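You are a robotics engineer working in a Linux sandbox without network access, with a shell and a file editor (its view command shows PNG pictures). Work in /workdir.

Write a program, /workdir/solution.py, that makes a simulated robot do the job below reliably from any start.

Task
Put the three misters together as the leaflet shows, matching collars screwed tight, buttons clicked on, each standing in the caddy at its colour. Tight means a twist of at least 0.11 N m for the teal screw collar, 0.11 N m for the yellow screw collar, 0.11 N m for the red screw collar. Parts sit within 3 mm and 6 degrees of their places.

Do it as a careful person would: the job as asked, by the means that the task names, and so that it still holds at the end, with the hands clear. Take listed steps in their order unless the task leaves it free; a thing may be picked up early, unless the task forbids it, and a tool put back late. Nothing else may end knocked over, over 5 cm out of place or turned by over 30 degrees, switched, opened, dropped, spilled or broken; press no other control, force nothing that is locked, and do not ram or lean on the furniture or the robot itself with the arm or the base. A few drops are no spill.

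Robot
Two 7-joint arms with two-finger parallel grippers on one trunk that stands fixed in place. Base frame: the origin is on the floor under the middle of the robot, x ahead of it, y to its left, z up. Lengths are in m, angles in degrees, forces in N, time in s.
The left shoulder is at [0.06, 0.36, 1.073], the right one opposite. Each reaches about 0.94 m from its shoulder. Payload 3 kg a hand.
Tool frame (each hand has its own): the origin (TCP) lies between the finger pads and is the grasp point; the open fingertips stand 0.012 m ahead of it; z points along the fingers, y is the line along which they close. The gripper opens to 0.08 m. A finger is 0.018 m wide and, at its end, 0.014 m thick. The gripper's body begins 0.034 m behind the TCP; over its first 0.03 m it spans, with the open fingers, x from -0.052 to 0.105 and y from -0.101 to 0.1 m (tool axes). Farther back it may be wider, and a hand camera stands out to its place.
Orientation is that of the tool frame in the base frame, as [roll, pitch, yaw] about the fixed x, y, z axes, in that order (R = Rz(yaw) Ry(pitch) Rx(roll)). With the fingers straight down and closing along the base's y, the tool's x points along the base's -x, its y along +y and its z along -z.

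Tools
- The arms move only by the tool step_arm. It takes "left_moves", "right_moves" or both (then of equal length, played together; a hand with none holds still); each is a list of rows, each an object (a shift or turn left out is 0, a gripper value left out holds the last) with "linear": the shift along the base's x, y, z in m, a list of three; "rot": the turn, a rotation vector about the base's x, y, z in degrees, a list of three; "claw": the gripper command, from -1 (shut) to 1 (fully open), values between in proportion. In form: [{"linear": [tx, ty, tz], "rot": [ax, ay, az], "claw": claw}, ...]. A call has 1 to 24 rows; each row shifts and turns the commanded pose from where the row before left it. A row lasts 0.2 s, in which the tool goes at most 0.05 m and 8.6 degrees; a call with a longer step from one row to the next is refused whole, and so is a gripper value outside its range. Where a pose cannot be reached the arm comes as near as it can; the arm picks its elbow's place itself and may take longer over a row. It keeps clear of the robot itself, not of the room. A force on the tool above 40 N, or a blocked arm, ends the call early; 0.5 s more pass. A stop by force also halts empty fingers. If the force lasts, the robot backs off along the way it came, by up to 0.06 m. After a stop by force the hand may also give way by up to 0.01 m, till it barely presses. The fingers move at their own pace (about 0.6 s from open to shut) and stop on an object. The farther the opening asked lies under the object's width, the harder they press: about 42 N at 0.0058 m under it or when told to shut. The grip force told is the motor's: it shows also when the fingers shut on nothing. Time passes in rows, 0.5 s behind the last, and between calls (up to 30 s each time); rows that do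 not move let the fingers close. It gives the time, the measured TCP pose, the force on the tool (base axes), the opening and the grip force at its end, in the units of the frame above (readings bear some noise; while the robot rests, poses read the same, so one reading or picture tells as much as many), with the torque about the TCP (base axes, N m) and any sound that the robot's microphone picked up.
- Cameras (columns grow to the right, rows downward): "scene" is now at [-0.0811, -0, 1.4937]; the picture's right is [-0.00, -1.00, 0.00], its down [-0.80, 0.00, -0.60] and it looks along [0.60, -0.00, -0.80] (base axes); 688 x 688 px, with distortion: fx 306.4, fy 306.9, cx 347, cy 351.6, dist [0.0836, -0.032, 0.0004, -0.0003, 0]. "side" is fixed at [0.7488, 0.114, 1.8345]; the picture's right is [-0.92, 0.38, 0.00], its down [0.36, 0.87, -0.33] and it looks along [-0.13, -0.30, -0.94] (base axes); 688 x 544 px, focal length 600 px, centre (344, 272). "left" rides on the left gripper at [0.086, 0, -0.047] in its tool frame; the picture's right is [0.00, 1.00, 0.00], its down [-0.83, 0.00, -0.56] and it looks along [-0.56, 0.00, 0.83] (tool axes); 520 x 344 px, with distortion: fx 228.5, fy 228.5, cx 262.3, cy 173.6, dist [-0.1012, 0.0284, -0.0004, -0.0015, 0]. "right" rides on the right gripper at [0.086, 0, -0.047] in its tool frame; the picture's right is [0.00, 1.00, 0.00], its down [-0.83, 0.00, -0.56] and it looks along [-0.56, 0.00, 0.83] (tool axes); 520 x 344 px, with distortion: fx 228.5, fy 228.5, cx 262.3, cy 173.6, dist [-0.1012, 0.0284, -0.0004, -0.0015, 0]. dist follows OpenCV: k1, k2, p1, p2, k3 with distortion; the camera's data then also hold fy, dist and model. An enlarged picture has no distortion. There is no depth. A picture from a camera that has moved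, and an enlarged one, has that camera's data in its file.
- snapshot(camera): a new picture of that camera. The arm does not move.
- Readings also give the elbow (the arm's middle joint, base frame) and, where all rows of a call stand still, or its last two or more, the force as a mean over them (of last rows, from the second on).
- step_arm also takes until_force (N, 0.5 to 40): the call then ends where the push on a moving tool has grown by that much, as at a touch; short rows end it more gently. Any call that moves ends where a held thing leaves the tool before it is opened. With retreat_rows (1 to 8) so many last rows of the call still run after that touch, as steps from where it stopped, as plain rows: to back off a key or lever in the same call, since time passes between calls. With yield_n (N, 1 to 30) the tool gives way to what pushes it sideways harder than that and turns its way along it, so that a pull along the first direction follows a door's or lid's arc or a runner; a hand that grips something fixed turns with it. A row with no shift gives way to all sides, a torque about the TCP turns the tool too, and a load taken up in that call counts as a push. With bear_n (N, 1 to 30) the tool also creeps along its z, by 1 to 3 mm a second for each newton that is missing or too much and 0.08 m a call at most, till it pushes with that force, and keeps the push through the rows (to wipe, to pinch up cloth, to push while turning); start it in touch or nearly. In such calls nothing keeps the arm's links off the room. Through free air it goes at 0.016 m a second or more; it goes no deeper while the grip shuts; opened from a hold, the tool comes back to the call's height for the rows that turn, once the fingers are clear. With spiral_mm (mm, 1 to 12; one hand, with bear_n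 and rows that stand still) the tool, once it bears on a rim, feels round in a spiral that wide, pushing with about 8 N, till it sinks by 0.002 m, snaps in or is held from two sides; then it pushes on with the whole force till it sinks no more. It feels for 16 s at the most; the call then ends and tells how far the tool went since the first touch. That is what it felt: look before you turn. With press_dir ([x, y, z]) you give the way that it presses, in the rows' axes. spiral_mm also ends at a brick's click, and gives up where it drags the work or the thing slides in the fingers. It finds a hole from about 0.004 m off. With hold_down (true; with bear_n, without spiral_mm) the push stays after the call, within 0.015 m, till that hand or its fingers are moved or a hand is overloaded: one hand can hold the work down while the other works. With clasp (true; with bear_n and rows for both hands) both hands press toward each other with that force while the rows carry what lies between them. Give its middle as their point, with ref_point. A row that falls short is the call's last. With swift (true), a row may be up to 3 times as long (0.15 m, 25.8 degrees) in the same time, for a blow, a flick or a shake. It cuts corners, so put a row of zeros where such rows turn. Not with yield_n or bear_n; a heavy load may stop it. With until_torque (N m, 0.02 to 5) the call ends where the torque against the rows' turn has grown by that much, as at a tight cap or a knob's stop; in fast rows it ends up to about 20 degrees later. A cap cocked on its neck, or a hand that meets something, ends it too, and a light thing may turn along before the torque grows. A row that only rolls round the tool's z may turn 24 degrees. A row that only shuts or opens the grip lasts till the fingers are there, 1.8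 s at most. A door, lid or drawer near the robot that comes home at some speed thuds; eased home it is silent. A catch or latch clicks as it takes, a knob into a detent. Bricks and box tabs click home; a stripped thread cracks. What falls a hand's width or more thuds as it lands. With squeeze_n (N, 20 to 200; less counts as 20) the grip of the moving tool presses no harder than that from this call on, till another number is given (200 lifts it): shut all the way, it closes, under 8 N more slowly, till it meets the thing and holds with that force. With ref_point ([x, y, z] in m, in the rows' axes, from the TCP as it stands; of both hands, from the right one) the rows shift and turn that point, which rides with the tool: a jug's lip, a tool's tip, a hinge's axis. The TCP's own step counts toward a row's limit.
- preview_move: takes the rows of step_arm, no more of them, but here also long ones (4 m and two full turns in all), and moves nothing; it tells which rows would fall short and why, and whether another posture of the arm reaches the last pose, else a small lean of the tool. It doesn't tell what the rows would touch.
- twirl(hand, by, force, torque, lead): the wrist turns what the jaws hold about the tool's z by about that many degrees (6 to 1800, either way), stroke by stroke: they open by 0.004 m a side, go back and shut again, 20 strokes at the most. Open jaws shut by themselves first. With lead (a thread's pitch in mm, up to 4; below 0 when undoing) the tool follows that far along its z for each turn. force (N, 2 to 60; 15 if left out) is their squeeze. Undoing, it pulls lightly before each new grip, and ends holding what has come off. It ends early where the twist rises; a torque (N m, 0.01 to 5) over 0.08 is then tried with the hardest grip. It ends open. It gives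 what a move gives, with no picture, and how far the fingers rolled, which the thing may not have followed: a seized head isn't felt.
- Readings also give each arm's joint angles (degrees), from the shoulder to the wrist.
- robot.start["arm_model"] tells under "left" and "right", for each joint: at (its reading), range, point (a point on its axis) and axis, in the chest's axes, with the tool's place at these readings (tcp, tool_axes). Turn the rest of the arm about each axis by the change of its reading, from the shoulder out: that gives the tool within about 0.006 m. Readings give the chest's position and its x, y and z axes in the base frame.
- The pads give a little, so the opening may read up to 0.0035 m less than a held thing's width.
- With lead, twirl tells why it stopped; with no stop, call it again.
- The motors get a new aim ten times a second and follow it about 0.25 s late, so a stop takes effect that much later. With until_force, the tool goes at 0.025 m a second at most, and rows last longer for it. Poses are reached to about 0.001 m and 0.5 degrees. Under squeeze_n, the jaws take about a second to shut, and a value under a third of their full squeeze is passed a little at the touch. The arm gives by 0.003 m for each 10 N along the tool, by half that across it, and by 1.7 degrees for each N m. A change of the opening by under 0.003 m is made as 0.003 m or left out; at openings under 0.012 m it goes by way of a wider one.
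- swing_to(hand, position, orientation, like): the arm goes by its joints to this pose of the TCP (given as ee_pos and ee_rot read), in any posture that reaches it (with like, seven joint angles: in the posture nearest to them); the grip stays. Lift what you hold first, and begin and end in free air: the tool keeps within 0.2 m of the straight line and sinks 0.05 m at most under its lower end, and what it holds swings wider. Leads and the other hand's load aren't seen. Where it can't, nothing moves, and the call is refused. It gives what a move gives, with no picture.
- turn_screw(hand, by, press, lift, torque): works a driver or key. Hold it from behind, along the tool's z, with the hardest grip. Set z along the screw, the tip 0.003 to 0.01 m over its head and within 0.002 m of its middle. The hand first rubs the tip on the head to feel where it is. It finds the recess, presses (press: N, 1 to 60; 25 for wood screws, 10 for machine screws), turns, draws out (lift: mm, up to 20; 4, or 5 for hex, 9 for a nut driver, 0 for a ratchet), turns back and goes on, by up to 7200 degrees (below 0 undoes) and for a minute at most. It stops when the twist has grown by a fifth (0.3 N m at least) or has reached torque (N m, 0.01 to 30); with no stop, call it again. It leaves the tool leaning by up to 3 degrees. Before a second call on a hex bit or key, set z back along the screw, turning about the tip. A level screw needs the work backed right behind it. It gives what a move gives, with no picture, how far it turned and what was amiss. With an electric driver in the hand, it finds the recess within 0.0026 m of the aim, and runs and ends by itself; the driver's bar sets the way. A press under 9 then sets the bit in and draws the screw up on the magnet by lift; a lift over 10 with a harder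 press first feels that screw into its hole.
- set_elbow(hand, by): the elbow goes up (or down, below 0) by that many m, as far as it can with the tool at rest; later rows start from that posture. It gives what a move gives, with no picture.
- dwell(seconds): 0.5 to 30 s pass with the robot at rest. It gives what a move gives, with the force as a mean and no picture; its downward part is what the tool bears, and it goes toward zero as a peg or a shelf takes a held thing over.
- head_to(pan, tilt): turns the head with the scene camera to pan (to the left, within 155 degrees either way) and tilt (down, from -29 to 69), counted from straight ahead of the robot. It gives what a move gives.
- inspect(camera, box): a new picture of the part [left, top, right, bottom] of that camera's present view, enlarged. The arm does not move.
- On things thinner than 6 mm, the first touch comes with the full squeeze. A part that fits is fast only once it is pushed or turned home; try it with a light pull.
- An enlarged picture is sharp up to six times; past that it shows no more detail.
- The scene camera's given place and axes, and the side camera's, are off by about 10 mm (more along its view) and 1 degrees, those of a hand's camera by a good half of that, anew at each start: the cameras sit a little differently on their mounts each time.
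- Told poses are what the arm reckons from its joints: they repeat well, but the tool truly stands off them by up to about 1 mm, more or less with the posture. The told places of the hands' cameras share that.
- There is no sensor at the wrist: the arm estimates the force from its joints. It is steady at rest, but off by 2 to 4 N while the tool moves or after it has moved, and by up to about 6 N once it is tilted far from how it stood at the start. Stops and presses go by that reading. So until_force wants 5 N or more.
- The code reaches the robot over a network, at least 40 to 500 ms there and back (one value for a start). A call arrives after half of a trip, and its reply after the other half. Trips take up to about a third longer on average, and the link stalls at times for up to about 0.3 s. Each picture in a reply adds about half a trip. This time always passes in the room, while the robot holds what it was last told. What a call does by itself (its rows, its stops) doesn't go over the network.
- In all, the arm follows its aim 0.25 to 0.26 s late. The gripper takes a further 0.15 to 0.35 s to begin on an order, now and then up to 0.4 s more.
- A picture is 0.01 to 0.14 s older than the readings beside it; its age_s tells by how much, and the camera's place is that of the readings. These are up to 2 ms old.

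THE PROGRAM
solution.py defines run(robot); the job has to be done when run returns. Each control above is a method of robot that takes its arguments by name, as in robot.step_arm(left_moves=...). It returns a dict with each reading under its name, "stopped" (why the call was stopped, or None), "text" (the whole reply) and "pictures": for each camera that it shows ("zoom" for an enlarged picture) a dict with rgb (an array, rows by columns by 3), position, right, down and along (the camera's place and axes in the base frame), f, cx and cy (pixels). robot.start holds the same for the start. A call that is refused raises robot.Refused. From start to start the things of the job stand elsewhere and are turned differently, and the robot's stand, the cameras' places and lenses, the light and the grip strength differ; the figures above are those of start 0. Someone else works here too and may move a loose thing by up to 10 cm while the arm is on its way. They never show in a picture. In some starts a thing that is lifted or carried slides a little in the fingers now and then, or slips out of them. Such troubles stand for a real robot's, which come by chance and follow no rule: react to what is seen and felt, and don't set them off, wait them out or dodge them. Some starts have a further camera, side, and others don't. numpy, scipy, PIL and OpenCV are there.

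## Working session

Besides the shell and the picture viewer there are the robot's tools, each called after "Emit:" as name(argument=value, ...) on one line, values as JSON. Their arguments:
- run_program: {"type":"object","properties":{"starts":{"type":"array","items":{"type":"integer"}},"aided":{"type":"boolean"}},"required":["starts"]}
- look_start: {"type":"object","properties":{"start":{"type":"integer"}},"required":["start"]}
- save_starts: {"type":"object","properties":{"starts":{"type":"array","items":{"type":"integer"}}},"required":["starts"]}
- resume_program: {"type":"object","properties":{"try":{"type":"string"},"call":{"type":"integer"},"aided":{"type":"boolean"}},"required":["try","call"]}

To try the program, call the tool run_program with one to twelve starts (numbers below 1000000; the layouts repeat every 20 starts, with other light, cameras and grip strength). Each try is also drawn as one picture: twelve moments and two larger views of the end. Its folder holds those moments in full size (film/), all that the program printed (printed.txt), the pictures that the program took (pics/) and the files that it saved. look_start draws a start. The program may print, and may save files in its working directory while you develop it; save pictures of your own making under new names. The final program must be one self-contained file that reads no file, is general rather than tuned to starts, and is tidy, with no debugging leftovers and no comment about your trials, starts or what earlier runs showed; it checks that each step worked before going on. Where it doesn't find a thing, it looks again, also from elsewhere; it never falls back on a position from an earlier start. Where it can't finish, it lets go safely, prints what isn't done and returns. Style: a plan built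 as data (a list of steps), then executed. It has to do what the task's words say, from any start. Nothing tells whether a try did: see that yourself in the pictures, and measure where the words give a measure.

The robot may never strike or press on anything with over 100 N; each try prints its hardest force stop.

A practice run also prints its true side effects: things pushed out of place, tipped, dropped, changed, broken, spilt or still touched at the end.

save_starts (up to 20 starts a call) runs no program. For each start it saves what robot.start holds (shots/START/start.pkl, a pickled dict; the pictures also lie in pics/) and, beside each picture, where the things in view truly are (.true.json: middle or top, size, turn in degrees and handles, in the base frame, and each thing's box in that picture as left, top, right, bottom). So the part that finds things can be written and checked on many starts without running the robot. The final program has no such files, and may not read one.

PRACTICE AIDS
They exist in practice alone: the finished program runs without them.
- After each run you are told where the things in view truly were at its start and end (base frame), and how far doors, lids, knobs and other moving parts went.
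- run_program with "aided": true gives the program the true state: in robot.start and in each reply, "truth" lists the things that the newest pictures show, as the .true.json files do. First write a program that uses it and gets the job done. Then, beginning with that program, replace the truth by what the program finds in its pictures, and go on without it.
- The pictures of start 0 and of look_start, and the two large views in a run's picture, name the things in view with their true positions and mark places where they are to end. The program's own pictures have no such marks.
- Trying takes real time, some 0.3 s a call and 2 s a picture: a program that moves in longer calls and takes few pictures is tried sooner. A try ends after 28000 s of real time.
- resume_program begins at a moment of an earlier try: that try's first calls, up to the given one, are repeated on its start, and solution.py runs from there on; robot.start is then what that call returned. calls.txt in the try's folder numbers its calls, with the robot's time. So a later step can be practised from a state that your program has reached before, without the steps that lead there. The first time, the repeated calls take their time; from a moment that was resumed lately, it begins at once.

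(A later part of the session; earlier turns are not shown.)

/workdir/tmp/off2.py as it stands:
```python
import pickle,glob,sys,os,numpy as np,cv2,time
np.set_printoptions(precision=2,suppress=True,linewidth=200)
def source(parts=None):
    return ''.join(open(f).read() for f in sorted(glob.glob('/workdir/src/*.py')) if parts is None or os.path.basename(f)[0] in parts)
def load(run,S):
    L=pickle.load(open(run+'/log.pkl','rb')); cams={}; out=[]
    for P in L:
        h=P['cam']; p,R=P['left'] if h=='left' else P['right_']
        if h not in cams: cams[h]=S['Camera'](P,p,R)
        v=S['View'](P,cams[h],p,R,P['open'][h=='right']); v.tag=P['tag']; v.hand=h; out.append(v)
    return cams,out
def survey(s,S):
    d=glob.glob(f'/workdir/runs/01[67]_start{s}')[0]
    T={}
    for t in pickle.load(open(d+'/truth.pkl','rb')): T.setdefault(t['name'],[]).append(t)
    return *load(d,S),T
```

```bash
cd /workdir && cat src/h_job.py
```

```text
# ---------------------------------------------------------------------------- moving about

class Hands:
    """Both arms at the bench: choosing grips, finding ways, looking, picking up and putting down."""

    def __init__(self, robot):
        self.link, self.bench = Link(robot), Bench()
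        self.arms = [Arm(self.link, "right"), Arm(self.link, "left")]
        self.chance, self.variety = np.random.default_rng(0), 0.0
        self.views = []

    def other(self, arm):
        return self.arms[arm is self.arms[0]]

    def room(self, arm, tcps, axes, opening, skip):
        """The least room round the hand and the wrist in each of these poses."""
        own, slack = hand_points(opening)
        points = np.concatenate([tcps[:, None] + own @ axes.transpose(0, 2, 1), arm.wrists(tcps, axes)[:, None]], 1)
        return least_gap(points, np.r_[slack, 0.07], self.bench.blocks(skip))

    def awkwardness(self, arm, kind, poses, rise, skip):
        """How cramped, stretched and tilted the hand is in each of these grips; inf where it cannot be."""
        tcps, axes = stacked(poses)
        low, looking, high = (self.room(arm, tcps + z * UP, axes, kind.opening, skip) for z in (0, LOOK_RISE, 0.11))
        room = np.minimum(low, looking)
        stretch = np.maximum(arm.stretch(tcps, axes), arm.stretch(tcps + rise * UP, axes))
        cost = (10 * ramp(room, 8 * MM, 0.0) + 1.5 * ramp(np.minimum(looking, high), 0.03, 0.0)
                + 5 * ramp(stretch, 0.675, FULL_STRETCH) ** 2 + np.abs([pose.tilt for pose in poses]) / 20
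                + self.variety * self.chance.random(len(poses)))
        return np.where((room > 1.5 * MM) & (stretch < FULL_STRETCH), cost, np.inf)

    def costs(self, arm, kind, foot, rise, tilts, skip):
        """The costs of the grips of a part at foot, by tilt and heading. The camera is to see the part."""
        headings = arm.headings(foot)
        poses = [kind.grip(foot, heading, tilt) for tilt in tilts for heading in headings]
        tcps, axes = stacked(poses)
        middle = foot + max(kind.shape.height - 0.03, 0.004) * UP
        eyes = tcps + LOOK_RISE * UP + axes @ arm.camera.mount()[0]
        sight = middle + np.linspace(0.12, 1, 12)[:, None] * (eyes - middle)[:, None]
        hidden = ramp(least_gap(sight, 0.0, self.bench.blocks(skip)), 0.016, 0.0)
        cost = self.awkwardness(arm, kind, poses, rise, skip) + 3 * hidden
        return cost.reshape(len(tilts), -1) + np.abs(np.linspace(-0.5, 0.5, len(headings)))

    def seat_costs(self, arm, kind, colour, tilts):
        """The costs of putting a part into its mister. A collar also wants room to turn."""
        foot = at_height(self.bench.axis(colour), COLLAR_HOME if kind is COLLARS else kind.seat)
        skip = self.bench.mister(colour) + [self.bench.part(kind, colour)]
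        cost = self.costs(arm, kind, foot, kind.over - foot[2], tilts, skip)
        return cost + 4 * (1 - free_turn(cost) / 300) if kind is COLLARS else cost

    def choose(self, part, tilts, onward):
        """The best arm and grip for a part, given the costs onward(arm) of putting it down."""
        best = (np.inf, None, None)
        for arm in self.arms:
            rise = max(LOOK_RISE, part.kind.rise)
            cost = self.costs(arm, part.kind, part.foot, rise, tilts, [part, *self.bench.around(part.foot)])
            cost = cost + onward(arm).min(1, keepdims=True) + 0.5 * (apart(arm.tcp, arm.rest.tcp) < 0.02)
            i, j = np.unravel_index(cost.argmin(), cost.shape)
            if cost[i, j] < best[0]:
                best = (cost[i, j], arm, part.kind.grip(part.foot, arm.headings(part.foot)[j], tilts[i]))
        return best

    def travel(self, arm, goal):
        """Go to goal: up, across at the lowest height that clears everything, and down."""
        arm.raise_elbow()
        start = arm.pose
        if apart(start.tcp, goal.tcp) < 0.01 and np.linalg.norm(turn_between(start.axes, goal.axes)) < 5:
            return arm.move(goal)
        ends = [self.way_out(arm, end) for end in (start, goal)]
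        vias = [[]]
        for middle in np.outer((0.5, 0.4), at_height(start.tcp + goal.tcp, 0.0)):
            limits = np.sort(arm.headings(middle))[[0, -1]]
            vias.append([Pose(middle, np.clip(end.heading, *limits), end.tilt) for end in ends])
        most, best = 0.008, None
        for z, via in itertools.product(np.arange(min(start.tcp[2], goal.tcp[2]), 1.24, 0.015), vias):
            corners = [start, ends[0], *(pose.above(z) for pose in (ends[0], *via, ends[1])), ends[1], goal]
            room = self.room_along(arm, corners)
            if room > most + 1 * MM:
                most, best = room, corners
            if room > 0.018:
                break
        if best is None:
            raise Trouble(f"the {arm.side} arm has no clear way to {np.round(goal.tcp, 3)}")
        for pose in best[1:]:
            arm.move(pose, 0.025 if arm.hold else 0.04)

    def way_out(self, arm, end):
        """This pose, or one beside it, from which the hand is free to rise."""
        most, best = -np.inf, end
        for size, way in [(0, 0), *itertools.product((0.03, 0.06, 0.09), range(0, 360, 45))]:
            pose = end.shifted(size * level(way))
            room = self.room_along(arm, [end, pose, pose.above(TABLE + 0.22)])
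            if room > most + 2 * MM:
                most, best = room, pose
            if room > 0.018:
                break
        return best

    def room_along(self, arm, corners):
        """The least room for hand and load on this way. Near its ends less is asked for."""
        tcps, axes = stacked([pose for a, b in itertools.pairwise(corners) for pose in a.towards(b, 0.015, 8)])
        to_end = np.minimum(*(np.linalg.norm(tcps - end.tcp, axis=1) for end in (corners[0], corners[-1])))
        if arm.stretch(tcps, axes)[to_end > 1 * MM].max(initial=0) > FULL_STRETCH + 3 * MM:
            return -np.inf
        skip = [arm.hold.part] if arm.hold else []
        room = self.room(arm, tcps, axes, arm.opening, skip)
        if arm.hold:
            load = tcps[:, None] + arm.hold.points[::4] @ axes.transpose(0, 2, 1)
            room = np.minimum(room, least_gap(load, 6 * MM, self.bench.blocks(skip)))
        return (room + 0.016 * ramp(to_end, 0.06, 0.0)).min()

    def park(self, arm):
        self.travel(arm, arm.rest)

    # ---- looking

    def sweep(self, arm, points=None):
        """Pictures from all round, of the work area or of these points, a little different each time."""
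        self.park(self.other(arm))
        arm.open(0.08)
        views = []
        for *tcp, heading, tilt in SURVEY[arm.side]:
            heading += 4 * self.variety * self.chance.uniform(-1, 1)
            with suppress(Trouble):
                self.travel(arm, Pose(np.array(tcp), heading, tilt))
                views.append(arm.look(points, 0.03))
        if len(views) < 3:
            raise Trouble(f"the {arm.side} hand cannot get to look at the table")
        return views

    def calibrate(self, arm, views):
        """Correct this arm's camera on the caddy, first from afar and then from near."""
        bench = self.bench
        arm.camera.white = measure_white(views)
        if bench.caddy is None:
            bench.find_caddy(views)
        calibrate(views, bench.caddy, 0.018)
        first = not self.other(arm).camera
        if first:
            bench.find_tall_things(views)
        span = at_height(bench.caddy.middle - arm.shoulder, 0.0)
        tcp = at_height(arm.shoulder + unit(span) * min(np.linalg.norm(span), 0.74), TABLE + 0.165)
        near = []
        for roll in (60, -40, -140):
            pose = Pose(tcp, bearing(span) + arm.sign * roll)
            if self.room(arm, *stacked([pose]), arm.opening, ())[0] > 0.01:
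                self.travel(arm, pose)
                near.append(arm.look(bench.caddy.points))
        if calibrate(views + near, bench.caddy, 0.003) < GOOD_FIT:
            raise Trouble(f"the {arm.side} camera's pictures do not agree on the caddy")
        arm.camera.calibrated = True
        if first:
            bench.find_tall_things(views)

    def survey(self):
        views = []
        for arm in self.arms:
            own = self.sweep(arm)
            if not arm.camera.calibrated:
                self.calibrate(arm, own)
            views += own
        self.bench.read(views)
        self.views = views

    def view_of(self, arm, points, skip, margin=0.01):
        view = arm.look(points, margin)
        self.bench.hide_in_front(view, points.reshape(-1, 3).mean(0), skip)
        if arm.hold:
            view.cover(arm.tcp + arm.hold.points @ arm.axes.T)
        return view

    def sight(self, arm, part):
        """Measure where a part is, from near."""
        shape = part.kind.shape
        view = self.view_of(arm, part.points, [part])
        foot, share = fit_upright(view, shape, part.foot, 0.009)
        painted = part.kind is PUMPS or paint_share(view, shape, foot, np.eye(3), part.surface) > 0.25
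        if share < (FAIR_FIT if part.fitted else GOOD_FIT) or not painted:
            part.lose(part.foot)
            raise Trouble(f"{part} is not where it was seen")
        part.foot = part.last_seen = at_height(foot, part.foot[2])

    def examine(self, part):
        """Search the last survey for a part that is astray, and measure from several sides how it lies."""
        part.lose(part.last_seen)
        shape, best = part.kind.whole, (GOOD_FIT, None, UP)
        for middle, axes in self.bench.guesses(self.views, part, self.chance):
            arm = min(self.arms, key=lambda arm: apart(np.mean(SURVEY[arm.side], 0), middle))
            views = self.sweep(arm, middle + 0.6 * shape.length * np.vstack([np.eye(3), -np.eye(3)]))
            fit = fit_fallen(views, shape, part.surface, middle, axes, self.bench.blocks())
            best = max(best, fit, key=lambda fit: fit[0])
            if best[0] > SURE_FIT:
                break
        _, part.foot, part.axis = best
        if part.foot is None:
            raise Trouble(f"{part} is not to be seen")
        part.last_seen = part.foot

    # ---- picking up and putting down

    def pick(self, arm, part, grip):
        if arm is None:
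            raise Trouble(f"no hand has room to take {part}")
        self.park(self.other(arm))
        kind = part.kind
        arm.open(kind.opening)
        self.travel(arm, grip.shifted(LOOK_RISE * UP))
        self.sight(arm, part)
        self.close_on(arm, part, kind.grip(part.foot, grip.heading, grip.tilt))
        part.fitted = False
        self.lift(arm, part.foot[2] + kind.rise)

    def close_on(self, arm, part, grip, lean=0.0):
        """Sink onto a part and grip it. It leans by so many degrees along the hand's heading."""
        if self.room(arm, *stacked([grip]), arm.opening, [part, *self.bench.around(part.foot)])[0] < 0.5 * MM:
            raise Trouble(f"there is no room to grip {part}")
        arm.settle(grip.above(arm.tcp[2]))
        if arm.touch(grip.tcp[2]) and arm.tcp[2] > grip.tcp[2] + 2.5 * MM:
            raise Trouble(f"the hand met something over {part}")
        arm.settle(Pose(at_height(grip.tcp, arm.tcp[2]), grip.heading, grip.tilt))
        arm.shut(part.width)
        tilt = wrap(arm.pose.tilt + lean)
        arm.hold = Hold(part, attitude(0, tilt) @ arm.axes.T @ (part.foot - arm.tcp) * (1, 0, 1), tilt)

    @staticmethod
    def foot_in(arm):
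        return arm.tcp + arm.axes @ arm.hold.point

    def lift(self, arm, height):
        """Raise what is held till its foot is at this height."""
        arm.move(arm.pose.shifted((height - self.foot_in(arm)[2]) * UP), 0.015)

    @staticmethod
    def inspect_hold(arm):
        hold = arm.hold
        if not arm.grips(hold.part.width):
            raise Trouble(f"{hold.part} has left the hand")
        if hold.refit(arm.look(arm.tcp + hold.points @ arm.axes.T)) < 0.3:
            raise Trouble(f"{hold.part} does not sit in the fingers as it should")

    def lower(self, arm, heading, stops):
        """Lower what is held, with its foot through these places. True if it rests at the last."""
        hold = arm.hold
        for foot in stops:
            last = foot is stops[-1]
            goal = hold.pose(foot, heading)
            arm.settle(Pose(at_height(goal.tcp, arm.tcp[2]), heading, hold.tilt), hold.point)
            if arm.touch(goal.tcp[2] - 5 * MM * last):
                break
        if not arm.grips(hold.part.width):
            raise Trouble(f"{hold.part} has left the hand")
        return -4.0 * MM < self.foot_in(arm)[2] - stops[-1][2] < hold.kind.play

    @staticmethod
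    def release(arm, foot, fitted=False):
        """Let go of what is held, whose foot now rests at this place, and rise."""
        part, arm.hold = arm.hold.part, None
        part.foot, part.fitted, part.last_seen = foot, fitted, foot
        arm.open(part.kind.opening)
        arm.move(arm.pose.shifted(LOOK_RISE * UP), 0.015)

    @staticmethod
    def best_heading(arm, foot, costs):
        headings = arm.headings(foot)
        cost = costs[0] + np.abs(headings - arm.pose.heading) / 500
        if not np.isfinite(cost.min()):
            raise Trouble(f"the {arm.side} hand has no room at {np.round(foot, 3)}")
        return headings[cost.argmin()]

    def put_down(self, arm, foot):
        """Stand what is held on a free place."""
        hold, rise = arm.hold, arm.hold.kind.rise
        costs = self.costs(arm, hold.kind, foot, rise, [hold.tilt], [hold.part, *self.bench.around(foot)])
        heading = self.best_heading(arm, foot, costs)
        self.travel(arm, hold.pose(foot + rise * UP, heading))
        self.inspect_hold(arm)
        if not self.lower(arm, heading, [foot + rise / 3 * UP, foot]):
            raise Trouble(f"{hold.part} met something on the way down")
        self.release(arm, foot)

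    def set_free(self, arm):
        """Sink as far as the hand has room or till what it holds rests on something, open and rise."""
        part, pose, arm.hold = arm.hold.part, arm.pose, None
        part.lose(arm.tcp)
        if arm.grips(None):
            depths = np.arange(0, pose.tcp[2] - TABLE, 1 * MM)
            room = self.room(arm, *stacked([pose.shifted(-depth * UP) for depth in depths]), arm.opening, ())
            arm.touch(pose.tcp[2] - depths[max(np.argmax(room < 2 * MM) - 1, 0)])
        arm.open(max(part.kind.opening, arm.opening + 0.012))
        arm.move(arm.pose.above(min(arm.tcp[2] + 0.06, TABLE + 0.2)), 0.015)

    # ---- standing up what has fallen

    @staticmethod
    def crosswise(arm, part, kind, skew):
        """Grips across the axis of a fallen part: the pose, the part's lean along its heading, a cost."""
        headings, points = arm.headings(part.foot), part.points
        ways = [(bearing(part.axis) + skew + 180 * k, part.lean * (-1) ** k) for k in range(-3, 4)]
        if part.lean > 170:
            ways = [(heading, 180.0) for heading in headings[::2] if kind is part.kind]
        for heading, lean in ways:
            for tilt in ALL_TILTS[1:] - lean % 5 if headings.min() <= heading <= headings.max() else ():
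                tcp = part.foot + (kind.tips + finger_drop(min(abs(wrap(tilt + lean)), 90))) * part.axis
                if ((points - tcp) @ attitude(heading, tilt))[:, 2].min() < -0.032:
                    continue
                for height in max(TABLE + finger_drop(tilt) - tcp[2], -1.2 * MM) + np.array([1.2, 2.7, 6]) * MM:
                    if height * abs(level(lean)[1]) < finger_drop(tilt) - 1 * MM:
                        yield Pose(tcp + height * UP, heading, tilt), lean, 300 * height + abs(skew) / 8

    def rescues(self, arm, part):
        """Good ways for this arm to take up a fallen part.

        At best it then goes upright onto a free place, or a pump, which cannot stand, into its
        bottle. Else it is laid down where it is easier to take.
        """
        bench, usual = self.bench, part.kind
        foot = at_height(bench.axis(part.colour), usual.seat) if usual is PUMPS else bench.free_spot(arm, part)
        leaving = self.costs(arm, usual, foot, usual.rise, ALL_TILTS, [part, *bench.around(foot)])
        for kind, skew in [(usual, 0), *usual.other_grips()]:
            grips = list(self.crosswise(arm, part, kind, skew))
            if not grips:
                continue
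            poses, leans, extra = zip(*grips)
            taking = self.awkwardness(arm, kind, poses, 0.08, [part, *bench.around(part.foot)]) + extra
            taking += (kind is not usual) * (1 + 50 * abs(kind.tips - usual.tips))
            i = taking.argmin()
            yield Rescue(taking[i] + LAYING_DOWN, arm, kind.opening, poses[i], leans[i], None)
            slant = np.abs(wrap(np.add([pose.tilt for pose in poses], leans)[:, None] - ALL_TILTS))
            cost = taking[:, None] + leaving.min(1) + 20 * usual.whole.length * slant
            if usual is PUMPS:
                cost[(slant + abs(skew) > 1) | (kind.tips < -0.03)] = np.inf
            i, j = np.unravel_index(cost.argmin(), cost.shape)
            end = Pose(foot, arm.headings(foot)[leaving[j].argmin()], ALL_TILTS[j])
            yield Rescue(cost[i, j], arm, kind.opening, poses[i], leans[i], end)

    def lying_pose(self, arm, side):
        """Where to lay down what is held, its top towards or from the heading, with room to take it again."""
        hold = arm.hold
        spot, tilt = self.bench.free_spot(arm, hold.part), np.clip(wrap(hold.tilt - 90 * side), -45, 30)
        ends = [hold.over(spot + 0.015 * UP, heading, tilt) for heading in arm.headings(spot)]
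        room = [self.room_along(arm, [end.shifted(0.1 * UP), end]) for end in ends]
        tops = [Pose(spot + 0.02 * UP + 0.4 * side * hold.kind.whole.length * level(end.heading), end.heading, -35 * side)
                for end in ends]
        later = self.awkwardness(arm, hold.kind, tops, 0.08, [hold.part])
        return ends[np.argmin(np.minimum(later, 12) - 1000 * np.minimum(room, 0.035))]

    def stand_up(self, part):
        way = min((way for arm in self.arms for way in self.rescues(arm, part)), key=lambda way: way.cost)
        if not np.isfinite(way.cost):
            raise Trouble(f"no hand has room to take {part} where it has fallen")
        arm, end = way.arm, way.end
        self.park(self.other(arm))
        arm.open(way.opening)
        self.travel(arm, way.grip.shifted(LOOK_RISE * UP))
        self.close_on(arm, part, way.grip, way.lean)
        arm.move(arm.pose.shifted(part.kind.rise * (part.axis if part.lean < 45 else UP)), 0.015)
        if end is None:
            self.travel(arm, self.lying_pose(arm, np.sign(way.lean)))
        elif part.kind is PUMPS:
            over = at_height(end.tcp, PUMPS.over)
            self.travel(arm, arm.hold.pose(over, end.heading))
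            self.inspect_hold(arm)
            arm.settle(arm.hold.pose(over, end.heading), arm.hold.point)
        else:
            self.travel(arm, arm.hold.over(end.tcp + 0.03 * UP, end.heading, end.tilt))
        self.set_free(arm)

    def recover(self, part):
        """Find a part that is astray, and turn it till it is seen to stand upright."""
        for _ in range(5):
            self.examine(part)
            if part.lean < 5:
                part.foot, part.axis, part.astray = at_height(part.foot, max(part.foot[2], TABLE)), UP, False
                part.fitted = part.kind is COLLARS and apart(part.foot, self.bench.axis(part.colour)) < 6 * MM
                return
            self.stand_up(part)
            self.survey()
        raise Trouble(f"{part} does not stand up")


@dataclass
class Rescue:
    """A way to take up a fallen part, which leans so much along the hand's heading.

    The end is where the part goes upright, with the hand's heading and tilt there, or None to lay it down.
    """
    cost: float
    arm: Arm
    opening: float
    grip: Pose
    lean: float
    end: Pose


def stacked(poses):
    """The places and the axes of these poses as two arrays."""
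    angles = [(-pose.tilt, pose.heading) for pose in poses]
    axes = Rotation.from_euler("yz", angles, degrees=True).as_matrix() * (-1, 1, -1)
    return np.array([pose.tcp for pose in poses]), axes


def free_turn(costs):
    """For each grip, the degrees that the hand can turn clockwise from it."""
    free = np.zeros(costs.shape)
    for j in range(costs.shape[1] - 2, -1, -1):
        free[:, j] = np.where(costs[:, j + 1] < AWKWARD, free[:, j + 1] + 10, 0)
    return free
```

```bash
cd /workdir && cat src/i_job.py src/j_plan.py; cat tmp/dbg.py tmp/build.sh tmp/brief.sh
```

```text
# ---------------------------------------------------------------------------- the job

class Job(Hands):
    """The steps of the leaflet."""

    def __init__(self, robot):
        super().__init__(robot)
        self.turned = dict.fromkeys(COLOURS, 0.0)

    def aside(self, part):
        """The best arm and grip for moving a part to a free place."""
        return self.choose(part, STEEP_TILTS, lambda arm: self.costs(
            arm, part.kind, self.bench.free_spot(arm, part), 0.03, STEEP_TILTS, [part]))

    def move_aside(self, part):
        _, arm, grip = self.aside(part)
        self.pick(arm, part, grip)
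        self.put_down(arm, self.bench.free_spot(arm, part))

    def bring_out(self, part, cost_as_it_is):
        """Move an awkwardly placed part to a free place, and before it what stands in the way."""
        bench, worthwhile = self.bench, cost_as_it_is - AWKWARD
        if cost_as_it_is < 2 * AWKWARD:
            return
        if self.aside(part)[0] >= worthwhile:
            others = [other for other in bench.loose(BOTTLES, COLLARS, BUTTONS) if other is not part]
            with bench.supposing(dict.fromkeys(others)):
                cost, _, grip = self.aside(part)
            if cost >= worthwhile:
                return
            own, slack = hand_points(part.kind.opening)
            points = grip.tcp + own @ grip.axes.T + np.array([0 * UP, LOOK_RISE * UP])[:, None]
            bench.kept_clear.append(Block(part.foot, TABLE, 0.12))
            for other in others:
                gaps = [block.gap(points, slack).min() for block in other.blocks]
                if min(gaps) < 8 * MM:
                    self.move_aside(other)
        self.move_aside(part)

    def make_room(self):
        """Bring out the small parts that the bottles would shut in once they are in the caddy."""
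        for part in [part for part in self.bench.parts.values() if part.astray]:
            self.recover(part)
        for part in self.bench.loose(COLLARS, BUTTONS):
            with self.bench.supposing(self.bench.filled()):
                later = self.aside(part)[0]
            self.bring_out(part, later)

    def straight(self, part, colour):
        """The best arm and grip for taking a part straight to that mister."""
        return self.choose(part, TILTS, lambda arm: self.seat_costs(arm, part.kind, colour, TILTS))

    def fetch(self, kind, colour):
        """Pick a part up so that it can go into its mister, by way of a free place if need be."""
        part = self.bench.part(kind, colour)
        if part.astray or part.foot is None:
            self.recover(part)
        elif kind is BUTTONS:
            easiest = min(self.bench.loose(kind), key=lambda p: self.straight(p, colour)[0])
            part.foot, easiest.foot, easiest.last_seen = easiest.foot, part.foot, part.foot
        if kind not in (PUMPS, MISTERS):
            self.bring_out(part, self.straight(part, colour)[0])
        _, arm, grip = self.straight(part, colour)
        self.pick(arm, part, grip)
        return arm

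    def sight_hole(self, arm, colour):
        caddy = self.bench.caddy
        view = self.view_of(arm, caddy.points, [arm.hold.part])
        self.bench.hide(view, [part for c in COLOURS if c != colour for part in self.bench.mister(c)])
        numbers, share = align([view], Caddy.outline, Caddy.pose, caddy.numbers, (0.004, 0.004, 2), 0.005)
        if share < GOOD_FIT:
            raise Trouble("the caddy is not where it was seen")
        self.bench.move_caddy(numbers)
        return caddy.hole(colour)

    def sight_mister(self, arm, colour, shapes):
        """Measure the places of these shapes, each given with its height, on a mister's axis."""
        feet = [at_height(self.bench.axis(colour), z) for _, z in shapes]
        points = np.vstack([foot + shape.rings() for (shape, _), foot in zip(shapes, feet)])
        view = self.view_of(arm, points, [arm.hold.part] if arm.hold else [], 0.006)
        fits = [fit_upright(view, shape, foot, 0.004) for (shape, _), foot in zip(shapes, feet)]
        if min(share for _, share in fits) < FAIR_FIT:
            raise Trouble(f"the {colour} mister does not look as it should")
        return [foot for foot, _ in fits]

    def aim(self, arm, colour):
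        """Where the held part's axis has to be to go home."""
        kind = arm.hold.kind
        if kind in (BOTTLES, MISTERS):
            return self.sight_hole(arm, colour)
        shapes = {PUMPS: [(NECK, CADDY_FLOOR)], COLLARS: [(NECK, CADDY_FLOOR), (PUMP, PUMPS.seat)],
                  BUTTONS: [(CAPPED, COLLAR_HOME)]}[kind]
        return np.mean(self.sight_mister(arm, colour, shapes), 0)

    @staticmethod
    def shun(arm, point):
        """An extra cost on the headings near the present one, to see and try from another side."""
        return 2.0 * (np.abs(arm.headings(point) - arm.pose.heading) < 50)

    def insert(self, arm, colour):
        """Lower what is held onto its seat in the mister. Returns the place of its foot."""
        hold, kind = arm.hold, arm.hold.kind
        for tried in range(3):
            axis = self.bench.axis(colour)
            costs = self.seat_costs(arm, kind, colour, [hold.tilt])
            heading = self.best_heading(arm, axis, costs + self.shun(arm, axis) * bool(tried))
            self.travel(arm, hold.pose(at_height(axis, kind.over), heading))
            self.inspect_hold(arm)
            try:
                axis = self.aim(arm, colour)
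            except Trouble as trouble:
                why = trouble
                continue
            if self.lower(arm, heading, [at_height(axis, kind.near), at_height(axis, kind.seat)]):
                return at_height(axis, kind.seat)
            why = "it met something on the way"
            self.lift(arm, kind.over)
        raise Trouble(f"{hold.part} does not go home: {why}")

    def confirm(self, arm, part, shapes):
        """See, from other sides if need be, that a part is in its place; else it is lost."""
        colour, axis = part.colour, part.foot
        for tried in range(3):
            with suppress(Trouble):
                if tried:
                    costs = self.seat_costs(arm, BUTTONS, colour, [0])
                    heading = self.best_heading(arm, axis, costs + self.shun(arm, axis))
                    self.travel(arm, BUTTONS.grip(at_height(axis, BUTTONS.over), heading, 0))
                return self.sight_mister(arm, colour, shapes)
        part.lose(axis)
        raise Trouble(f"{part} is not in its place")

    def stand_bottle(self, colour):
        bottle = self.bench.part(BOTTLES, colour)
        arm = self.fetch(BOTTLES, colour)
        self.release(arm, self.insert(arm, colour), fitted=True)
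        bottle.foot = at_height(self.confirm(arm, bottle, [(NECK, CADDY_FLOOR)])[0], CADDY_FLOOR)

    def drop_in_pump(self, colour):
        """Put a pump in, and set it anew if it sits off the middle of the neck."""
        pump = self.bench.part(PUMPS, colour)
        for _ in range(3):
            arm = self.fetch(PUMPS, colour)
            self.release(arm, self.insert(arm, colour), fitted=True)
            neck, foot = self.confirm(arm, pump, [(NECK, CADDY_FLOOR), (PUMP, PUMPS.seat)])
            pump.foot = at_height(foot, PUMPS.seat)
            if apart(neck, foot) < 1.6 * MM:
                break

    def stroke(self, arm, colour):
        """Press on the held collar and turn it clockwise as far as the hand can go."""
        axis, pose = self.foot_in(arm), arm.pose
        headings = arm.headings(axis)
        index = np.abs(headings - pose.heading).argmin()
        angle = free_turn(self.seat_costs(arm, COLLARS, colour, [pose.tilt]) - 4)[0, index]
        angle = min(angle, max(THREAD_TURN - self.turned[colour], 60))
        arm.bear(SCREW_PRESS, [{}] * 4)
        if angle:
            arm.bear(SCREW_PRESS, arm.roll(-angle, axis))
        self.turned[colour] += pose.heading - arm.pose.heading
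        arm.bear(1, [{}] * 3)
        self.release(arm, self.foot_in(arm), fitted=True)

    def start_collar(self, colour):
        collar = self.bench.part(COLLARS, colour)
        if collar.foot is None:
            self.recover(collar)
        if collar.fitted:
            return
        arm = self.fetch(COLLARS, colour)
        self.turned[colour] = 0.0
        collar.foot, collar.fitted = self.insert(arm, colour), True
        self.stroke(arm, colour)

    def sight_collar(self, arm, collar):
        """Measure a collar on its mister. It may not be as far down its thread as it was felt to be."""
        axis, best = self.bench.axis(collar.colour), (None, FAIR_FIT)
        view = self.view_of(arm, at_height(axis, collar.foot[2]) + CAPPED.rings(), [], 0.006)
        for z in (collar.foot[2], *np.arange(COLLAR_HOME, PUMPS.seat + 3 * MM, 2.4 * MM)):
            fit = fit_upright(view, capped(PUMPS.seat - z), at_height(axis, z), 0.004, 0.5 * MM)
            best = max(best, fit, key=lambda fit: fit[1])
            if best[1] > SURE_FIT:
                break
        collar.foot = best[0]
        if collar.foot is None:
            collar.lose(axis)
            raise Trouble(f"{collar} is not on its thread")

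    def take_collar(self, colour):
        """Grip a collar on its mister, at the start of the longest turn that a hand can make."""
        collar = self.bench.part(COLLARS, colour)
        choices = []
        for arm in self.arms:
            cost = self.seat_costs(arm, COLLARS, colour, TILTS) + 0.5 * (apart(arm.tcp, arm.rest.tcp) < 0.02)
            i, j = np.unravel_index(cost.argmin(), cost.shape)
            choices.append((cost[i, j], arm, arm.headings(collar.foot)[j], TILTS[i]))
        cost, arm, heading, tilt = min(choices, key=lambda choice: choice[0])
        if not np.isfinite(cost):
            raise Trouble(f"no hand has room at {collar}")
        self.park(self.other(arm))
        arm.open(COLLARS.opening)
        self.travel(arm, COLLARS.grip(collar.foot, heading, tilt).shifted(LOOK_RISE * UP))
        self.sight_collar(arm, collar)
        self.close_on(arm, collar, COLLARS.grip(collar.foot, heading, tilt))
        return arm

    def screw_down(self, colour):
        """Turn a collar stroke by stroke till it has run down its thread."""
        collar = self.bench.part(COLLARS, colour)
        self.start_collar(colour)
        for _ in range(20):
            self.stroke(self.take_collar(colour), colour)
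            if self.turned[colour] > THREAD_TURN - 20 and collar.foot[2] < COLLAR_HOME + 2 * MM:
                return self.bench.join(colour)
        raise Trouble(f"{collar} does not run down its thread")

    def twist(self, arm):
        """Turn the collar against the bottle in the other hand till it is tight.

        The torque readings drift while the arms move but are steady at rest, so the twist
        is measured as the change in them when the other hand lets go of the bottle.
        """
        def reading():
            return (arm.reading("ft_torque")[2] - helper.reading("ft_torque")[2]) / 2

        helper, start, proofs = self.other(arm), arm.pose, 0
        for _ in range(60):
            helper.shut(2 * BOTTLE.radius)
            if start.heading - arm.pose.heading > 75 or not arm.grips(COLLARS.width):
                arm.open(COLLARS.opening)
                arm.settle(Pose(arm.tcp, start.heading, start.tilt))
                arm.shut(COLLARS.width)
            stopped = arm.step([{"rot": [0, 0, -5]}]).get("stopped")
            if not arm.grips(COLLARS.width):
                continue
            if stopped:
                raise Trouble(f"the twist was stopped: {stopped}")
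            held = reading()
            helper.open(2 * BOTTLE.radius + 0.008)
            proofs += held - reading() > TIGHT
            if proofs == 2:
                return
        raise Trouble("the collar turns without getting tight")

    def twist_in_both_hands(self, arm):
        """Hold the mister up, bring the other hand to its bottle, twist, and take that hand away."""
        helper, hold = self.other(arm), arm.hold
        meeting = hold.pose(np.array([0.55, 0.05 * arm.sign, TABLE + 0.245]), -30 * arm.sign)
        self.travel(arm, meeting)
        self.inspect_hold(arm)
        arm.settle(hold.pose(self.foot_in(arm), meeting.heading))
        heading = 70 * arm.sign
        body = Pose(self.foot_in(arm) + 0.028 * UP - 0.003 * level(heading), heading, 90.0)
        way = [helper.rest, Pose(np.array([0.55, 0.35 * helper.sign, 1.15]), heading, 30.0),
               body.shifted(-0.15 * level(heading)), body.shifted(-0.04 * level(heading))]
        helper.open(0.08)
        passed = []
        try:
            for pose in way:
                helper.move(pose)
                passed.append(pose)
            helper.settle(body)
            self.twist(arm)
        finally:
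            helper.open(0.08)
            for pose in passed[::-1]:
                helper.move(pose)

    def tighten(self, colour):
        """Lift the mister by its collar, twist it tight and stand it back."""
        body = self.bench.part(MISTERS, colour)
        arm = self.fetch(MISTERS, colour)
        self.twist_in_both_hands(arm)
        self.release(arm, self.insert(arm, colour), fitted=True)
        body.foot = at_height(self.confirm(arm, body, [(CAPPED, COLLAR_HOME)])[0], CADDY_FLOOR)

    def click_button(self, colour):
        button = self.bench.part(BUTTONS, colour)
        arm = self.fetch(BUTTONS, colour)
        self.link.heard = ""
        foot = self.insert(arm, colour)
        for force in (16, 26):
            if "snap" not in self.link.heard:
                arm.bear(force, [{}] * 6)
        arm.bear(1, [{}] * 3)
        if "snap" not in self.link.heard:
            self.lift(arm, BUTTONS.over)
            raise Trouble(f"{button} did not click")
        self.release(arm, foot, fitted=True)

    def put_away(self, arm):
        """Free a hand: a mister goes into its hole, a pump back to where it was, the rest onto the table."""
        part = arm.hold.part
        if part.fitted:
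            self.release(arm, part.foot, fitted=True)
        elif part.kind is MISTERS:
            self.release(arm, self.insert(arm, part.colour), fitted=True)
        else:
            self.put_down(arm, part.foot if part.kind is PUMPS else self.bench.free_spot(arm, part))

    def let_go(self):
        """Put away what the hands hold and raise them."""
        for arm in self.arms:
            for _ in range(2):
                with suppress(Exception):
                    if arm.hold and arm.grips(arm.hold.part.width) and not arm.hold.part.astray:
                        self.put_away(arm)
            with suppress(Trouble):
                if arm.hold:
                    self.set_free(arm)
                arm.open(min(arm.opening + 0.008, 0.08))
                arm.move(arm.pose.above(TABLE + 0.16), 0.02)


# ---------------------------------------------------------------------------- the plan

@dataclass(frozen=True)
class Step:
    text: str
    action: object
    colour: str = None
    optional: bool = False


def for_each(*steps):
    return [Step(text.format(colour), action, colour) for colour in COLOURS for text, action in steps]


PLAN = [
    Step("find the caddy and the parts", Job.survey),
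    Step("bring out small parts that would be shut in", Job.make_room, optional=True),
    *for_each(("stand the {} bottle in the caddy", Job.stand_bottle)),
    *for_each(("put a pump into the {} bottle", Job.drop_in_pump)),
    Step("look for the collars and buttons again", Job.survey, optional=True),
    *for_each(("start the {} collar on its thread", Job.start_collar),
              ("screw the {} collar down", Job.screw_down),
              ("twist the {} collar tight", Job.tighten)),
    *for_each(("click a button onto the {} mister", Job.click_button)),
]


def attempt(job, step):
    """Do a step, looking round afresh after each failure. True if it worked."""
    for tried in range(ATTEMPTS):
        job.variety = 0.7 * tried
        try:
            if tried and step.action is not Job.survey:
                job.survey()
            step.action(job, *[step.colour] * bool(step.colour))
            return True
        except Exception as trouble:
            print(f"{step.text}: {trouble}")
            job.let_go()
    return False


def run(robot):
    job, undone = Job(robot), []
    for step in PLAN:
        blocked = any(earlier.colour in (step.colour, None) for earlier in undone)
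        if (blocked or not attempt(job, step)) and not step.optional:
            undone.append(step)
    for arm in job.arms:
        with suppress(Trouble):
            job.park(arm)
    for step in undone:
        print(f"Not done: {step.text}")
    if not undone:
        print("All three misters are put together and stand in the caddy.")


# DEV HOOKS
import pickle as _pk, sys as _sys, traceback as _tb
np.set_printoptions(precision=1,suppress=True,linewidth=200)
LOG=[]; _J={}; _T={}
_OUT=open('log.txt','w') if __name__!='solution' else None
def print(*a,**k): __import__('builtins').print(*a,file=_OUT,flush=True)
def _say(*a): print('%7.1f'%_J['job'].link.state['time_s'],*a)
def _caller():
    f=_sys._getframe(2); n=[]
    while f and len(n)<6:
        if not f.f_code.co_name.startswith(('_','<')): n.append(f.f_code.co_name)
        f=f.f_back
    return n
_call=Link.call
def _c(self,control,**k):
    j0=self.state.get(k.get('hand','left')+'_joint angles'); r=_call(self,control,**k)
    if control=='set_elbow': _say('  elbow',k['hand'],np.array(j0).astype(int),np.array(r[k['hand']+'_joint angles']).astype(int))
    if r.get('stopped') and 'until_force' not in k: _say('STOP',control,r['stopped'])
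    if r.get('heard'): _say('HEARD',r['heard'])
    return r
Link.call=_c
_look=Arm.look
def _l(self,points=None,margin=.008):
    v=_look(self,points,margin); st=self.link.state
    P=dict(jpg=cv2.imencode('.jpg',v.rgb,[cv2.IMWRITE_JPEG_QUALITY,98,cv2.IMWRITE_JPEG_SAMPLING_FACTOR,cv2.IMWRITE_JPEG_SAMPLING_FACTOR_444])[1],f=v.focal[0],fy=v.focal[1],cx=v.centre[0]+.5,cy=v.centre[1]+.5,dist=v.dist)
    P.update(cam=self.side,tag=[n for n in _caller() if n!='view_of'][0],tcp=v.tcp,axes=v.axes,open=v.opening,truth=st.get('truth'),t=st['time_s'],corr=self.camera.correction.copy(),white=self.camera.white,mount=(self.camera.place,self.camera.axes),fits=[],hold=self.hold and (self.hold.kind.name,self.hold.offset.copy(),self.hold.tilt))
    v.log=P; v.index=len(LOG); LOG.append(P); return v
Arm.look=_l
def _near(view,p,word=None):
    T=[t for t in view.log['truth'] or [] if 'foot_top_z' in t and (word is None or word in t['name'])]
    if not T: return ''
    t=min(T,key=lambda t:apart(t['centre'],p)); return 'true %s d %s z %s tilt %s'%(t['name'],(np.array(t['centre'][:2])-p[:2])*1e3,t['foot_top_z'],t.get('tilt'))
_NAMES={id(v):k for k,v in list(globals().items()) if isinstance(v,Shape)}
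_WORD={'NECK':'bottle','BOTTLE':'bottle','PUMP':'pump','COLLAR':'collar','BUTTON':'button','CAPPED':'pump','MISTER':'bottle','WHOLE_PUMP':'pump','SHOULDERS':'bottle'}
_align=align
def align(views,outline,pose,start,spread,reach,correction=lambda x:None):
    x,share=_align(views,outline,pose,start,spread,reach,correction)
    if len(views)==1 and hasattr(views[0],'log'):
        v=views[0]; o,R=pose(x); px=v.project(o+outline(v,x)[0]@R.T); v.log['fits'].append(dict(start=np.array(start),x=x,share=share,px=px[sample(v.open,px)>.99])); v.log['mask']=cv2.imencode('.png',(v.open*255).astype(np.uint8))[1]
        if outline is Caddy.outline: _say('  #%d caddy %.2f shift'%(v.index,share),(x-start)*[1e3,1e3,1])
    elif len(x)==9: _say('  calib %.2f'%share,x*[1e3,1e3,1,1e3,1e3,1e3,10,10,10])
    return x,share
_fu=fit_upright
def fit_upright(view,shape,foot,reach,rise=.1*MM):
    x,share=_fu(view,shape,foot,reach,rise); n=_NAMES.get(id(shape),'CAPPED'); view.log['fits'][-1]['shape']=n
    _say('  #%d %s %.2f'%(view.index,n,share),x*1e3,'shift',(x-foot)*1e3,_near(view,x,_WORD.get(n))); return x,share
_ps=paint_share
def paint_share(view,shape,foot,axes,surface):
    p=_ps(view,shape,foot,axes,surface)
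    if _caller()[0]=='sight': _say('     paint %.2f'%p)
    return p
_refit=Hold.refit
def _r(self,view):
    o,t=self.offset.copy(),self.tilt; s=_refit(self,view); foot=view.tcp+view.axes@self.point
    _say('  #%d hold %s %.2f'%(view.index,self.kind.name,s),o*1e3,'d',(self.offset-o)*1e3,'dtilt %.1f'%(self.tilt-t),'z %.1f'%(foot[2]*1e3),_near(view,foot,_WORD[_NAMES[id(self.kind.whole)]])); return s
Hold.refit=_r
def _wrap(cls,name,after):
    f=getattr(cls,name)
    def _g(self,*a,**k):
        r=f(self,*a,**k); after(self,r,*a); return r
    setattr(cls,name,_g)
_pick=Hands.pick
def _p(s,arm,part,grip): _say('pick',part,*((arm.side,int(grip.heading),grip.tilt) if arm else ())); _pick(s,arm,part,grip)
Hands.pick=_p
_wrap(Hands,'lower',lambda s,r,arm,h,stops:_say('  lower',r,'h %d'%h,(s.foot_in(arm)-stops[-1])*1e3,arm.reading('wrist_force')))
_wrap(Hands,'close_on',lambda s,r,arm,*a:_say('  grip',arm.side,'%.1f'%(arm.opening*1e3),arm.hold.offset*1e3,'F %.0f'%arm.reading('grip_force')))
_wrap(Job,'stroke',lambda s,r,arm,c:_say('  stroke',int(s.turned[c]),'z %.1f'%(s.bench.part(COLLARS,c).foot[2]*1e3),arm.reading('joint angles')[6]))
_TW=[]
def _rel(s,arm):
    if not s.link.robot.start.get('truth'): return ''
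    c=arm.hold.part.colour; T=s.link.robot.snapshot(camera=s.other(arm).side).get('truth') or []
    y={t['name'].split()[-1]:t.get('yaw') for t in T if t['name'].startswith(c) and t['name'].split()[-1] in('bottle','collar')}
    try: return 'rel %.0f'%wrap(y['collar']-y['bottle'])
    except Exception: return str(y)
_twist=Job.twist
def _tw(s,arm):
    a=_rel(s,arm); h=arm.pose.heading; helper=s.other(arm); op=helper.open
    def rd(): return (arm.reading('ft_torque')[2]-helper.reading('ft_torque')[2])/2
    def o(w): b=rd(); op(w); _TW.append(b-rd())
    helper.open=o
    try: _twist(s,arm)
    finally: del helper.open; _say('  twist',np.round(np.array(_TW)*100).astype(int),a,_rel(s,arm),'hand %.0f'%(arm.pose.heading-h)); _TW.clear()
Job.twist=_tw
def _rd(b,r,views):
    T={}
    for v in views:
        for t in v.log['truth'] or []: T[t['name'],tuple(np.round(t['centre'],2))]=t
    class _V: log=dict(truth=list(T.values()))
    _say('read caddy',b.caddy.numbers*[1e3,1e3,1],'stand',b.stand,'leaflet',b.leaflet and (b.leaflet[0]*1e3,b.leaflet[1]),'bare',len(b.bare))
    for p in b.parts.values():
        if not p.fitted:
            n='' if p.foot is None else _near(_V,p.foot,p.kind.name.replace('body','bottle')); print('        ',p,None if p.foot is None else p.foot*1e3,n.split(' z ')[0])
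_wrap(Bench,'read',_rd)
def _lose(p,r,place):
    j=_J['job']; _say('LOST',p,place*1e3,[round(a.opening*1e3,1) for a in j.arms])
    if j.link.robot.start.get('truth'):
        for t in j.link.robot.snapshot(camera='scene').get('truth') or []:
            if p.kind.name.replace('body','bottle') in t['name']: print('       ',t['name'],np.array(t['centre'])*1e3,t.get('foot_top_z'),t.get('tilt'))
_wrap(Part,'lose',_lose)
_ff=fit_fallen
def fit_fallen(views,shape,surface,middle,axes,blocks):
    r=_ff(views,shape,surface,middle,axes,blocks); sh,foot,axis=r; m=foot+axis*shape.middle[2]
    T=[t for v in views for t in v.log['truth'] or [] if _WORD[_NAMES[id(shape)]] in t['name']]; t=min(T,key=lambda t:np.linalg.norm(t['centre']-m),default=None)
    _say('  #%d-%d fallen %.2f'%(views[0].index,views[-1].index,sh),'guess',middle*1e3,'mid',m*1e3,'lean %.0f bearing %.0f'%(np.degrees(np.arccos(np.clip(axis[2],-1,1))),bearing(axis)),t and (t['name'],t['centre'],t['tilt']))
    axes=turn(np.degrees(np.arccos(np.clip(axis[2],-1,1)))*level(bearing(axis)+90))
    for v in views: v.log['fits'].append(dict(share=sh,px=v.project(foot+shape.outline(v,foot,axes)[0]@axes.T)))
    return r
_res=Hands.rescues
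def _rs(s,arm,part):
    W=list(_res(s,arm,part))
    for r in sorted(W,key=lambda r:r.cost)[:1]: _say('  rescue',arm.side,'%.1f'%r.cost,'open %.0f at %.0f'%(r.opening*1e3,(r.grip.tcp-part.foot)@part.axis*1e3),'grip',r.grip.tcp*1e3,'h %.0f t %.0f lean %.0f'%(r.grip.heading,r.grip.tilt,r.lean),'end',r.end and (r.end.tcp*1e3,'h %.0f t %.0f'%(r.end.heading,r.end.tilt)))
    return W
Hands.rescues=_rs
_lg=Job.let_go
def _lg2(s):
    e=_sys.exc_info()[1]
    if e is not None and not isinstance(e,Trouble): print(_tb.format_exc())
    for a in s.arms: _say('  joints',a.side,a.reading('joint angles').astype(int),a.tcp*1e3,'h %.0f t %.0f'%(a.pose.heading,a.pose.tilt))
    _lg(s)
Job.let_go=_lg2
_init=Job.__init__
def _i(self,robot): _init(self,robot); _J['job']=self
Job.__init__=_i
_attempt=attempt
def attempt(job,step):
    _say('==',step.text); r=_attempt(job,step); _pk.dump(LOG,open('log.pkl','wb')); return r
_run=run
def run(robot):
    try: _run(robot)
    except Exception: print(_tb.format_exc())
    finally: _pk.dump(LOG,open('log.pkl','wb')); _say('end')
#!/bin/bash
cd /workdir; if [ "$1" = clean ]; then cat src/*.py > solution.py; else cat src/*.py tmp/dbg.py > solution.py; fi; python -c "import solution" && wc -l solution.py
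#!/bin/bash
# the unusual lines of a log
grep -vE "^ +[0-9.]+ +(#[0-9]+ (hold|caddy|NECK|PUMP|BOTTLE|COLLAR|BUTTON|CAPPED|SHOULDERS)|paint|elbow|grip|lower True|calib|stroke|read|pick|==|HEARD (snap|click))|^         the|^        [a-z]" /workdir/runs/$1/log.txt | cut -c1-${2:-190} | sed 's/  */ /g'
```

```bash
cd /workdir && cat tmp/c1.py; cat tmp/dr.py; ls shots | tr '\n' ' '; ls runs | tr '\n' ' '; df -h . | tail -1
```

```text
from dr import *
exec(source())
ims=[]
for run in ('030_start62','030_start67','030_start69'):
    L=pickle.load(open(f'runs/{run}/log.pkl','rb'))
    P=L[0]; c=Camera.__new__(Camera); c.place,c.axes=P['mount']; c.correction=np.zeros(6); c.white=None
    V=[View(dict(P,rgb=cv2.imdecode(P['jpg'],1)),c,P['tcp'],P['axes'],P['open']) for P in L[:8]]
    c.white=measure_white(V); ch=Chart(V); r=ch.caddy(); print(run,c.white,r)
    t=[t for t in L[4]['truth'] if 'caddy' in t['name']][0]; cen=np.array(t['centre'])
    for v in V:
        p=v.project((at_height(cen,TABLE+.032)+np.array([k*.0325*level(t['yaw'])-.028*level(t['yaw']+90)*0 for k in (-1,1)]))); rgb=(sample(v.smooth,p)/c.white).astype(np.float32)
        print('   ',cv2.cvtColor(rgb[None],cv2.COLOR_RGB2HSV)[0].round(2).tolist())
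    w=ch.layer('wood',.032)
    ims.append(np.hstack([V[4].rgb,V[5].rgb,cv2.resize(np.dstack([w*255]*3).astype(np.uint8),(380,344))]))
tile(ims,1)
import sys; sys.path.insert(0,'/workdir/tmp')
from off2 import *
import warnings; warnings.simplefilter('ignore')
def views_of(run,S,idx=None):
    L=pickle.load(open(f'/workdir/runs/{run}/log.pkl','rb')); cams={}; out={}
    for h in ('left','right'):
        P=[p for p in L if p['cam']==h][-1]; c=S['Camera'].__new__(S['Camera']); c.place,c.axes=P['mount']; c.correction,c.white=P['corr'],P['white']; c.calibrated=True; cams[h]=c
    for i,P in enumerate(L):
        if idx is None or i in idx:
            v=S['View'](dict(P,rgb=cv2.imdecode(P['jpg'],1)),cams[P['cam']],P['tcp'],P['axes'],P['open']); v.tag=P['tag']; v.hand=P['cam']; v.log=P; out[i]=v
    return cams,out
def tile(ims,cols,f='/workdir/tmp/a.png'):
    ims=list(ims)
    while len(ims)%cols: ims.append(ims[0]*0)
    cv2.imwrite(f,np.vstack([np.hstack(ims[i:i+cols]) for i in range(0,len(ims),cols)])[...,::-1])
def crop(v,c,r,n=220,px=()):
    p=v.project(np.array(c,float)[None])[0]; k=n/2/(r*v.scale(np.array(c,float))); M=np.array([[k,0,n/2-k*p[0]],[0,k,n/2-k*p[1]]])
    im=cv2.warpAffine(v.rgb,M,(n,n),flags=cv2.INTER_CUBIC)
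    for q,col in px:
        for a in q: cv2.circle(im,tuple(int(round(b)) for b in M@[*a,1]),0 if n<300 else 1,col,-1)
    return im
0 1 10 11 12 13 14 15 16 17 18 19 2 3 4 5 6 7 8 9 002_start0 003_start0 004_start0 005_start0 005_start8 006_start0 007_start0 008_start0 009_start0 010_start0 011_start0 012_start0 013_start0 014_start0 015_start0 016_start0 016_start1 016_start2 016_start3 016_start4 016_start5 016_start6 016_start7 016_start8 016_start9 017_start10 017_start11 017_start12 017_start13 017_start14 017_start15 017_start16 017_start17 017_start18 017_start19 018_start1 018_start12 018_start18 018_start8 019_start0 019_start1 019_start2 020_start20 020_start21 020_start23 020_start24 020_start26 020_start28 020_start31 020_start33 020_start34 020_start35 020_start36 020_start39 021_start24 022_start24 023_start24 024_start24 025_start40 025_start41 025_start42 025_start45 025_start47 025_start49 026_start50 026_start51 026_start52 026_start53 027_start51 028_start51 029_start51 030_start61 030_start62 030_start63 030_start65 030_start67 030_start68 030_start69 030_start70 030_start72 030_start76 030_start77 030_start78 /dev/vda        252G  4.0G   78G   5% /
```

Emit:
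save_starts(starts=[200,201,202,203,204,205,206,207,208,209,210,211,212,213,214,215,216,217,218,219])

```text
shots/200: start.pkl, pics/000_scene.true.json, pics/000_right.true.json, pics/000_left.true.json, pics/000_side.true.json
shots/201: start.pkl, pics/000_scene.true.json, pics/000_right.true.json, pics/000_left.true.json, pics/000_side.true.json
shots/202: start.pkl, pics/000_scene.true.json, pics/000_right.true.json, pics/000_left.true.json, pics/000_side.true.json
shots/203: start.pkl, pics/000_scene.true.json, pics/000_right.true.json, pics/000_left.true.json, pics/000_side.true.json
shots/204: start.pkl, pics/000_scene.true.json, pics/000_right.true.json, pics/000_left.true.json, pics/000_side.true.json
shots/205: start.pkl, pics/000_scene.true.json, pics/000_right.true.json, pics/000_left.true.json, pics/000_side.true.json
shots/206: start.pkl, pics/000_scene.true.json, pics/000_right.true.json, pics/000_left.true.json, pics/000_side.true.json
shots/207: start.pkl, pics/000_scene.true.json, pics/000_right.true.json, pics/000_left.true.json, pics/000_side.true.json
shots/208: start.pkl, pics/000_scene.true.json, pics/000_right.true.json, pics/000_left.true.json, pics/000_side.true.json
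shots/209: start.pkl, pics/000_scene.true.json, pics/000_right.true.json, pics/000_left.true.json, pics/000_side.true.json
shots/210: start.pkl, pics/000_scene.true.json, pics/000_right.true.json, pics/000_left.true.json, pics/000_side.true.json
shots/211: start.pkl, pics/000_scene.true.json, pics/000_right.true.json, pics/000_left.true.json, pics/000_side.true.json
shots/212: start.pkl, pics/000_scene.true.json, pics/000_right.true.json, pics/000_left.true.json, pics/000_side.true.json
shots/213: start.pkl, pics/000_scene.true.json, pics/000_right.true.json, pics/000_left.true.json, pics/000_side.true.json
shots/214: start.pkl, pics/000_scene.true.json, pics/000_right.true.json, pics/000_left.true.json, pics/000_side.true.json
shots/215: start.pkl, pics/000_scene.true.json, pics/000_right.true.json, pics/000_left.true.json, pics/000_side.true.json
shots/216: start.pkl, pics/000_scene.true.json, pics/000_right.true.json, pics/000_left.true.json, pics/000_side.true.json
shots/217: start.pkl, pics/000_scene.true.json, pics/000_right.true.json, pics/000_left.true.json, pics/000_side.true.json
shots/218: start.pkl, pics/000_scene.true.json, pics/000_right.true.json, pics/000_left.true.json, pics/000_side.true.json
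shots/219: start.pkl, pics/000_scene.true.json, pics/000_right.true.json, pics/000_left.true.json, pics/000_side.true.json
```

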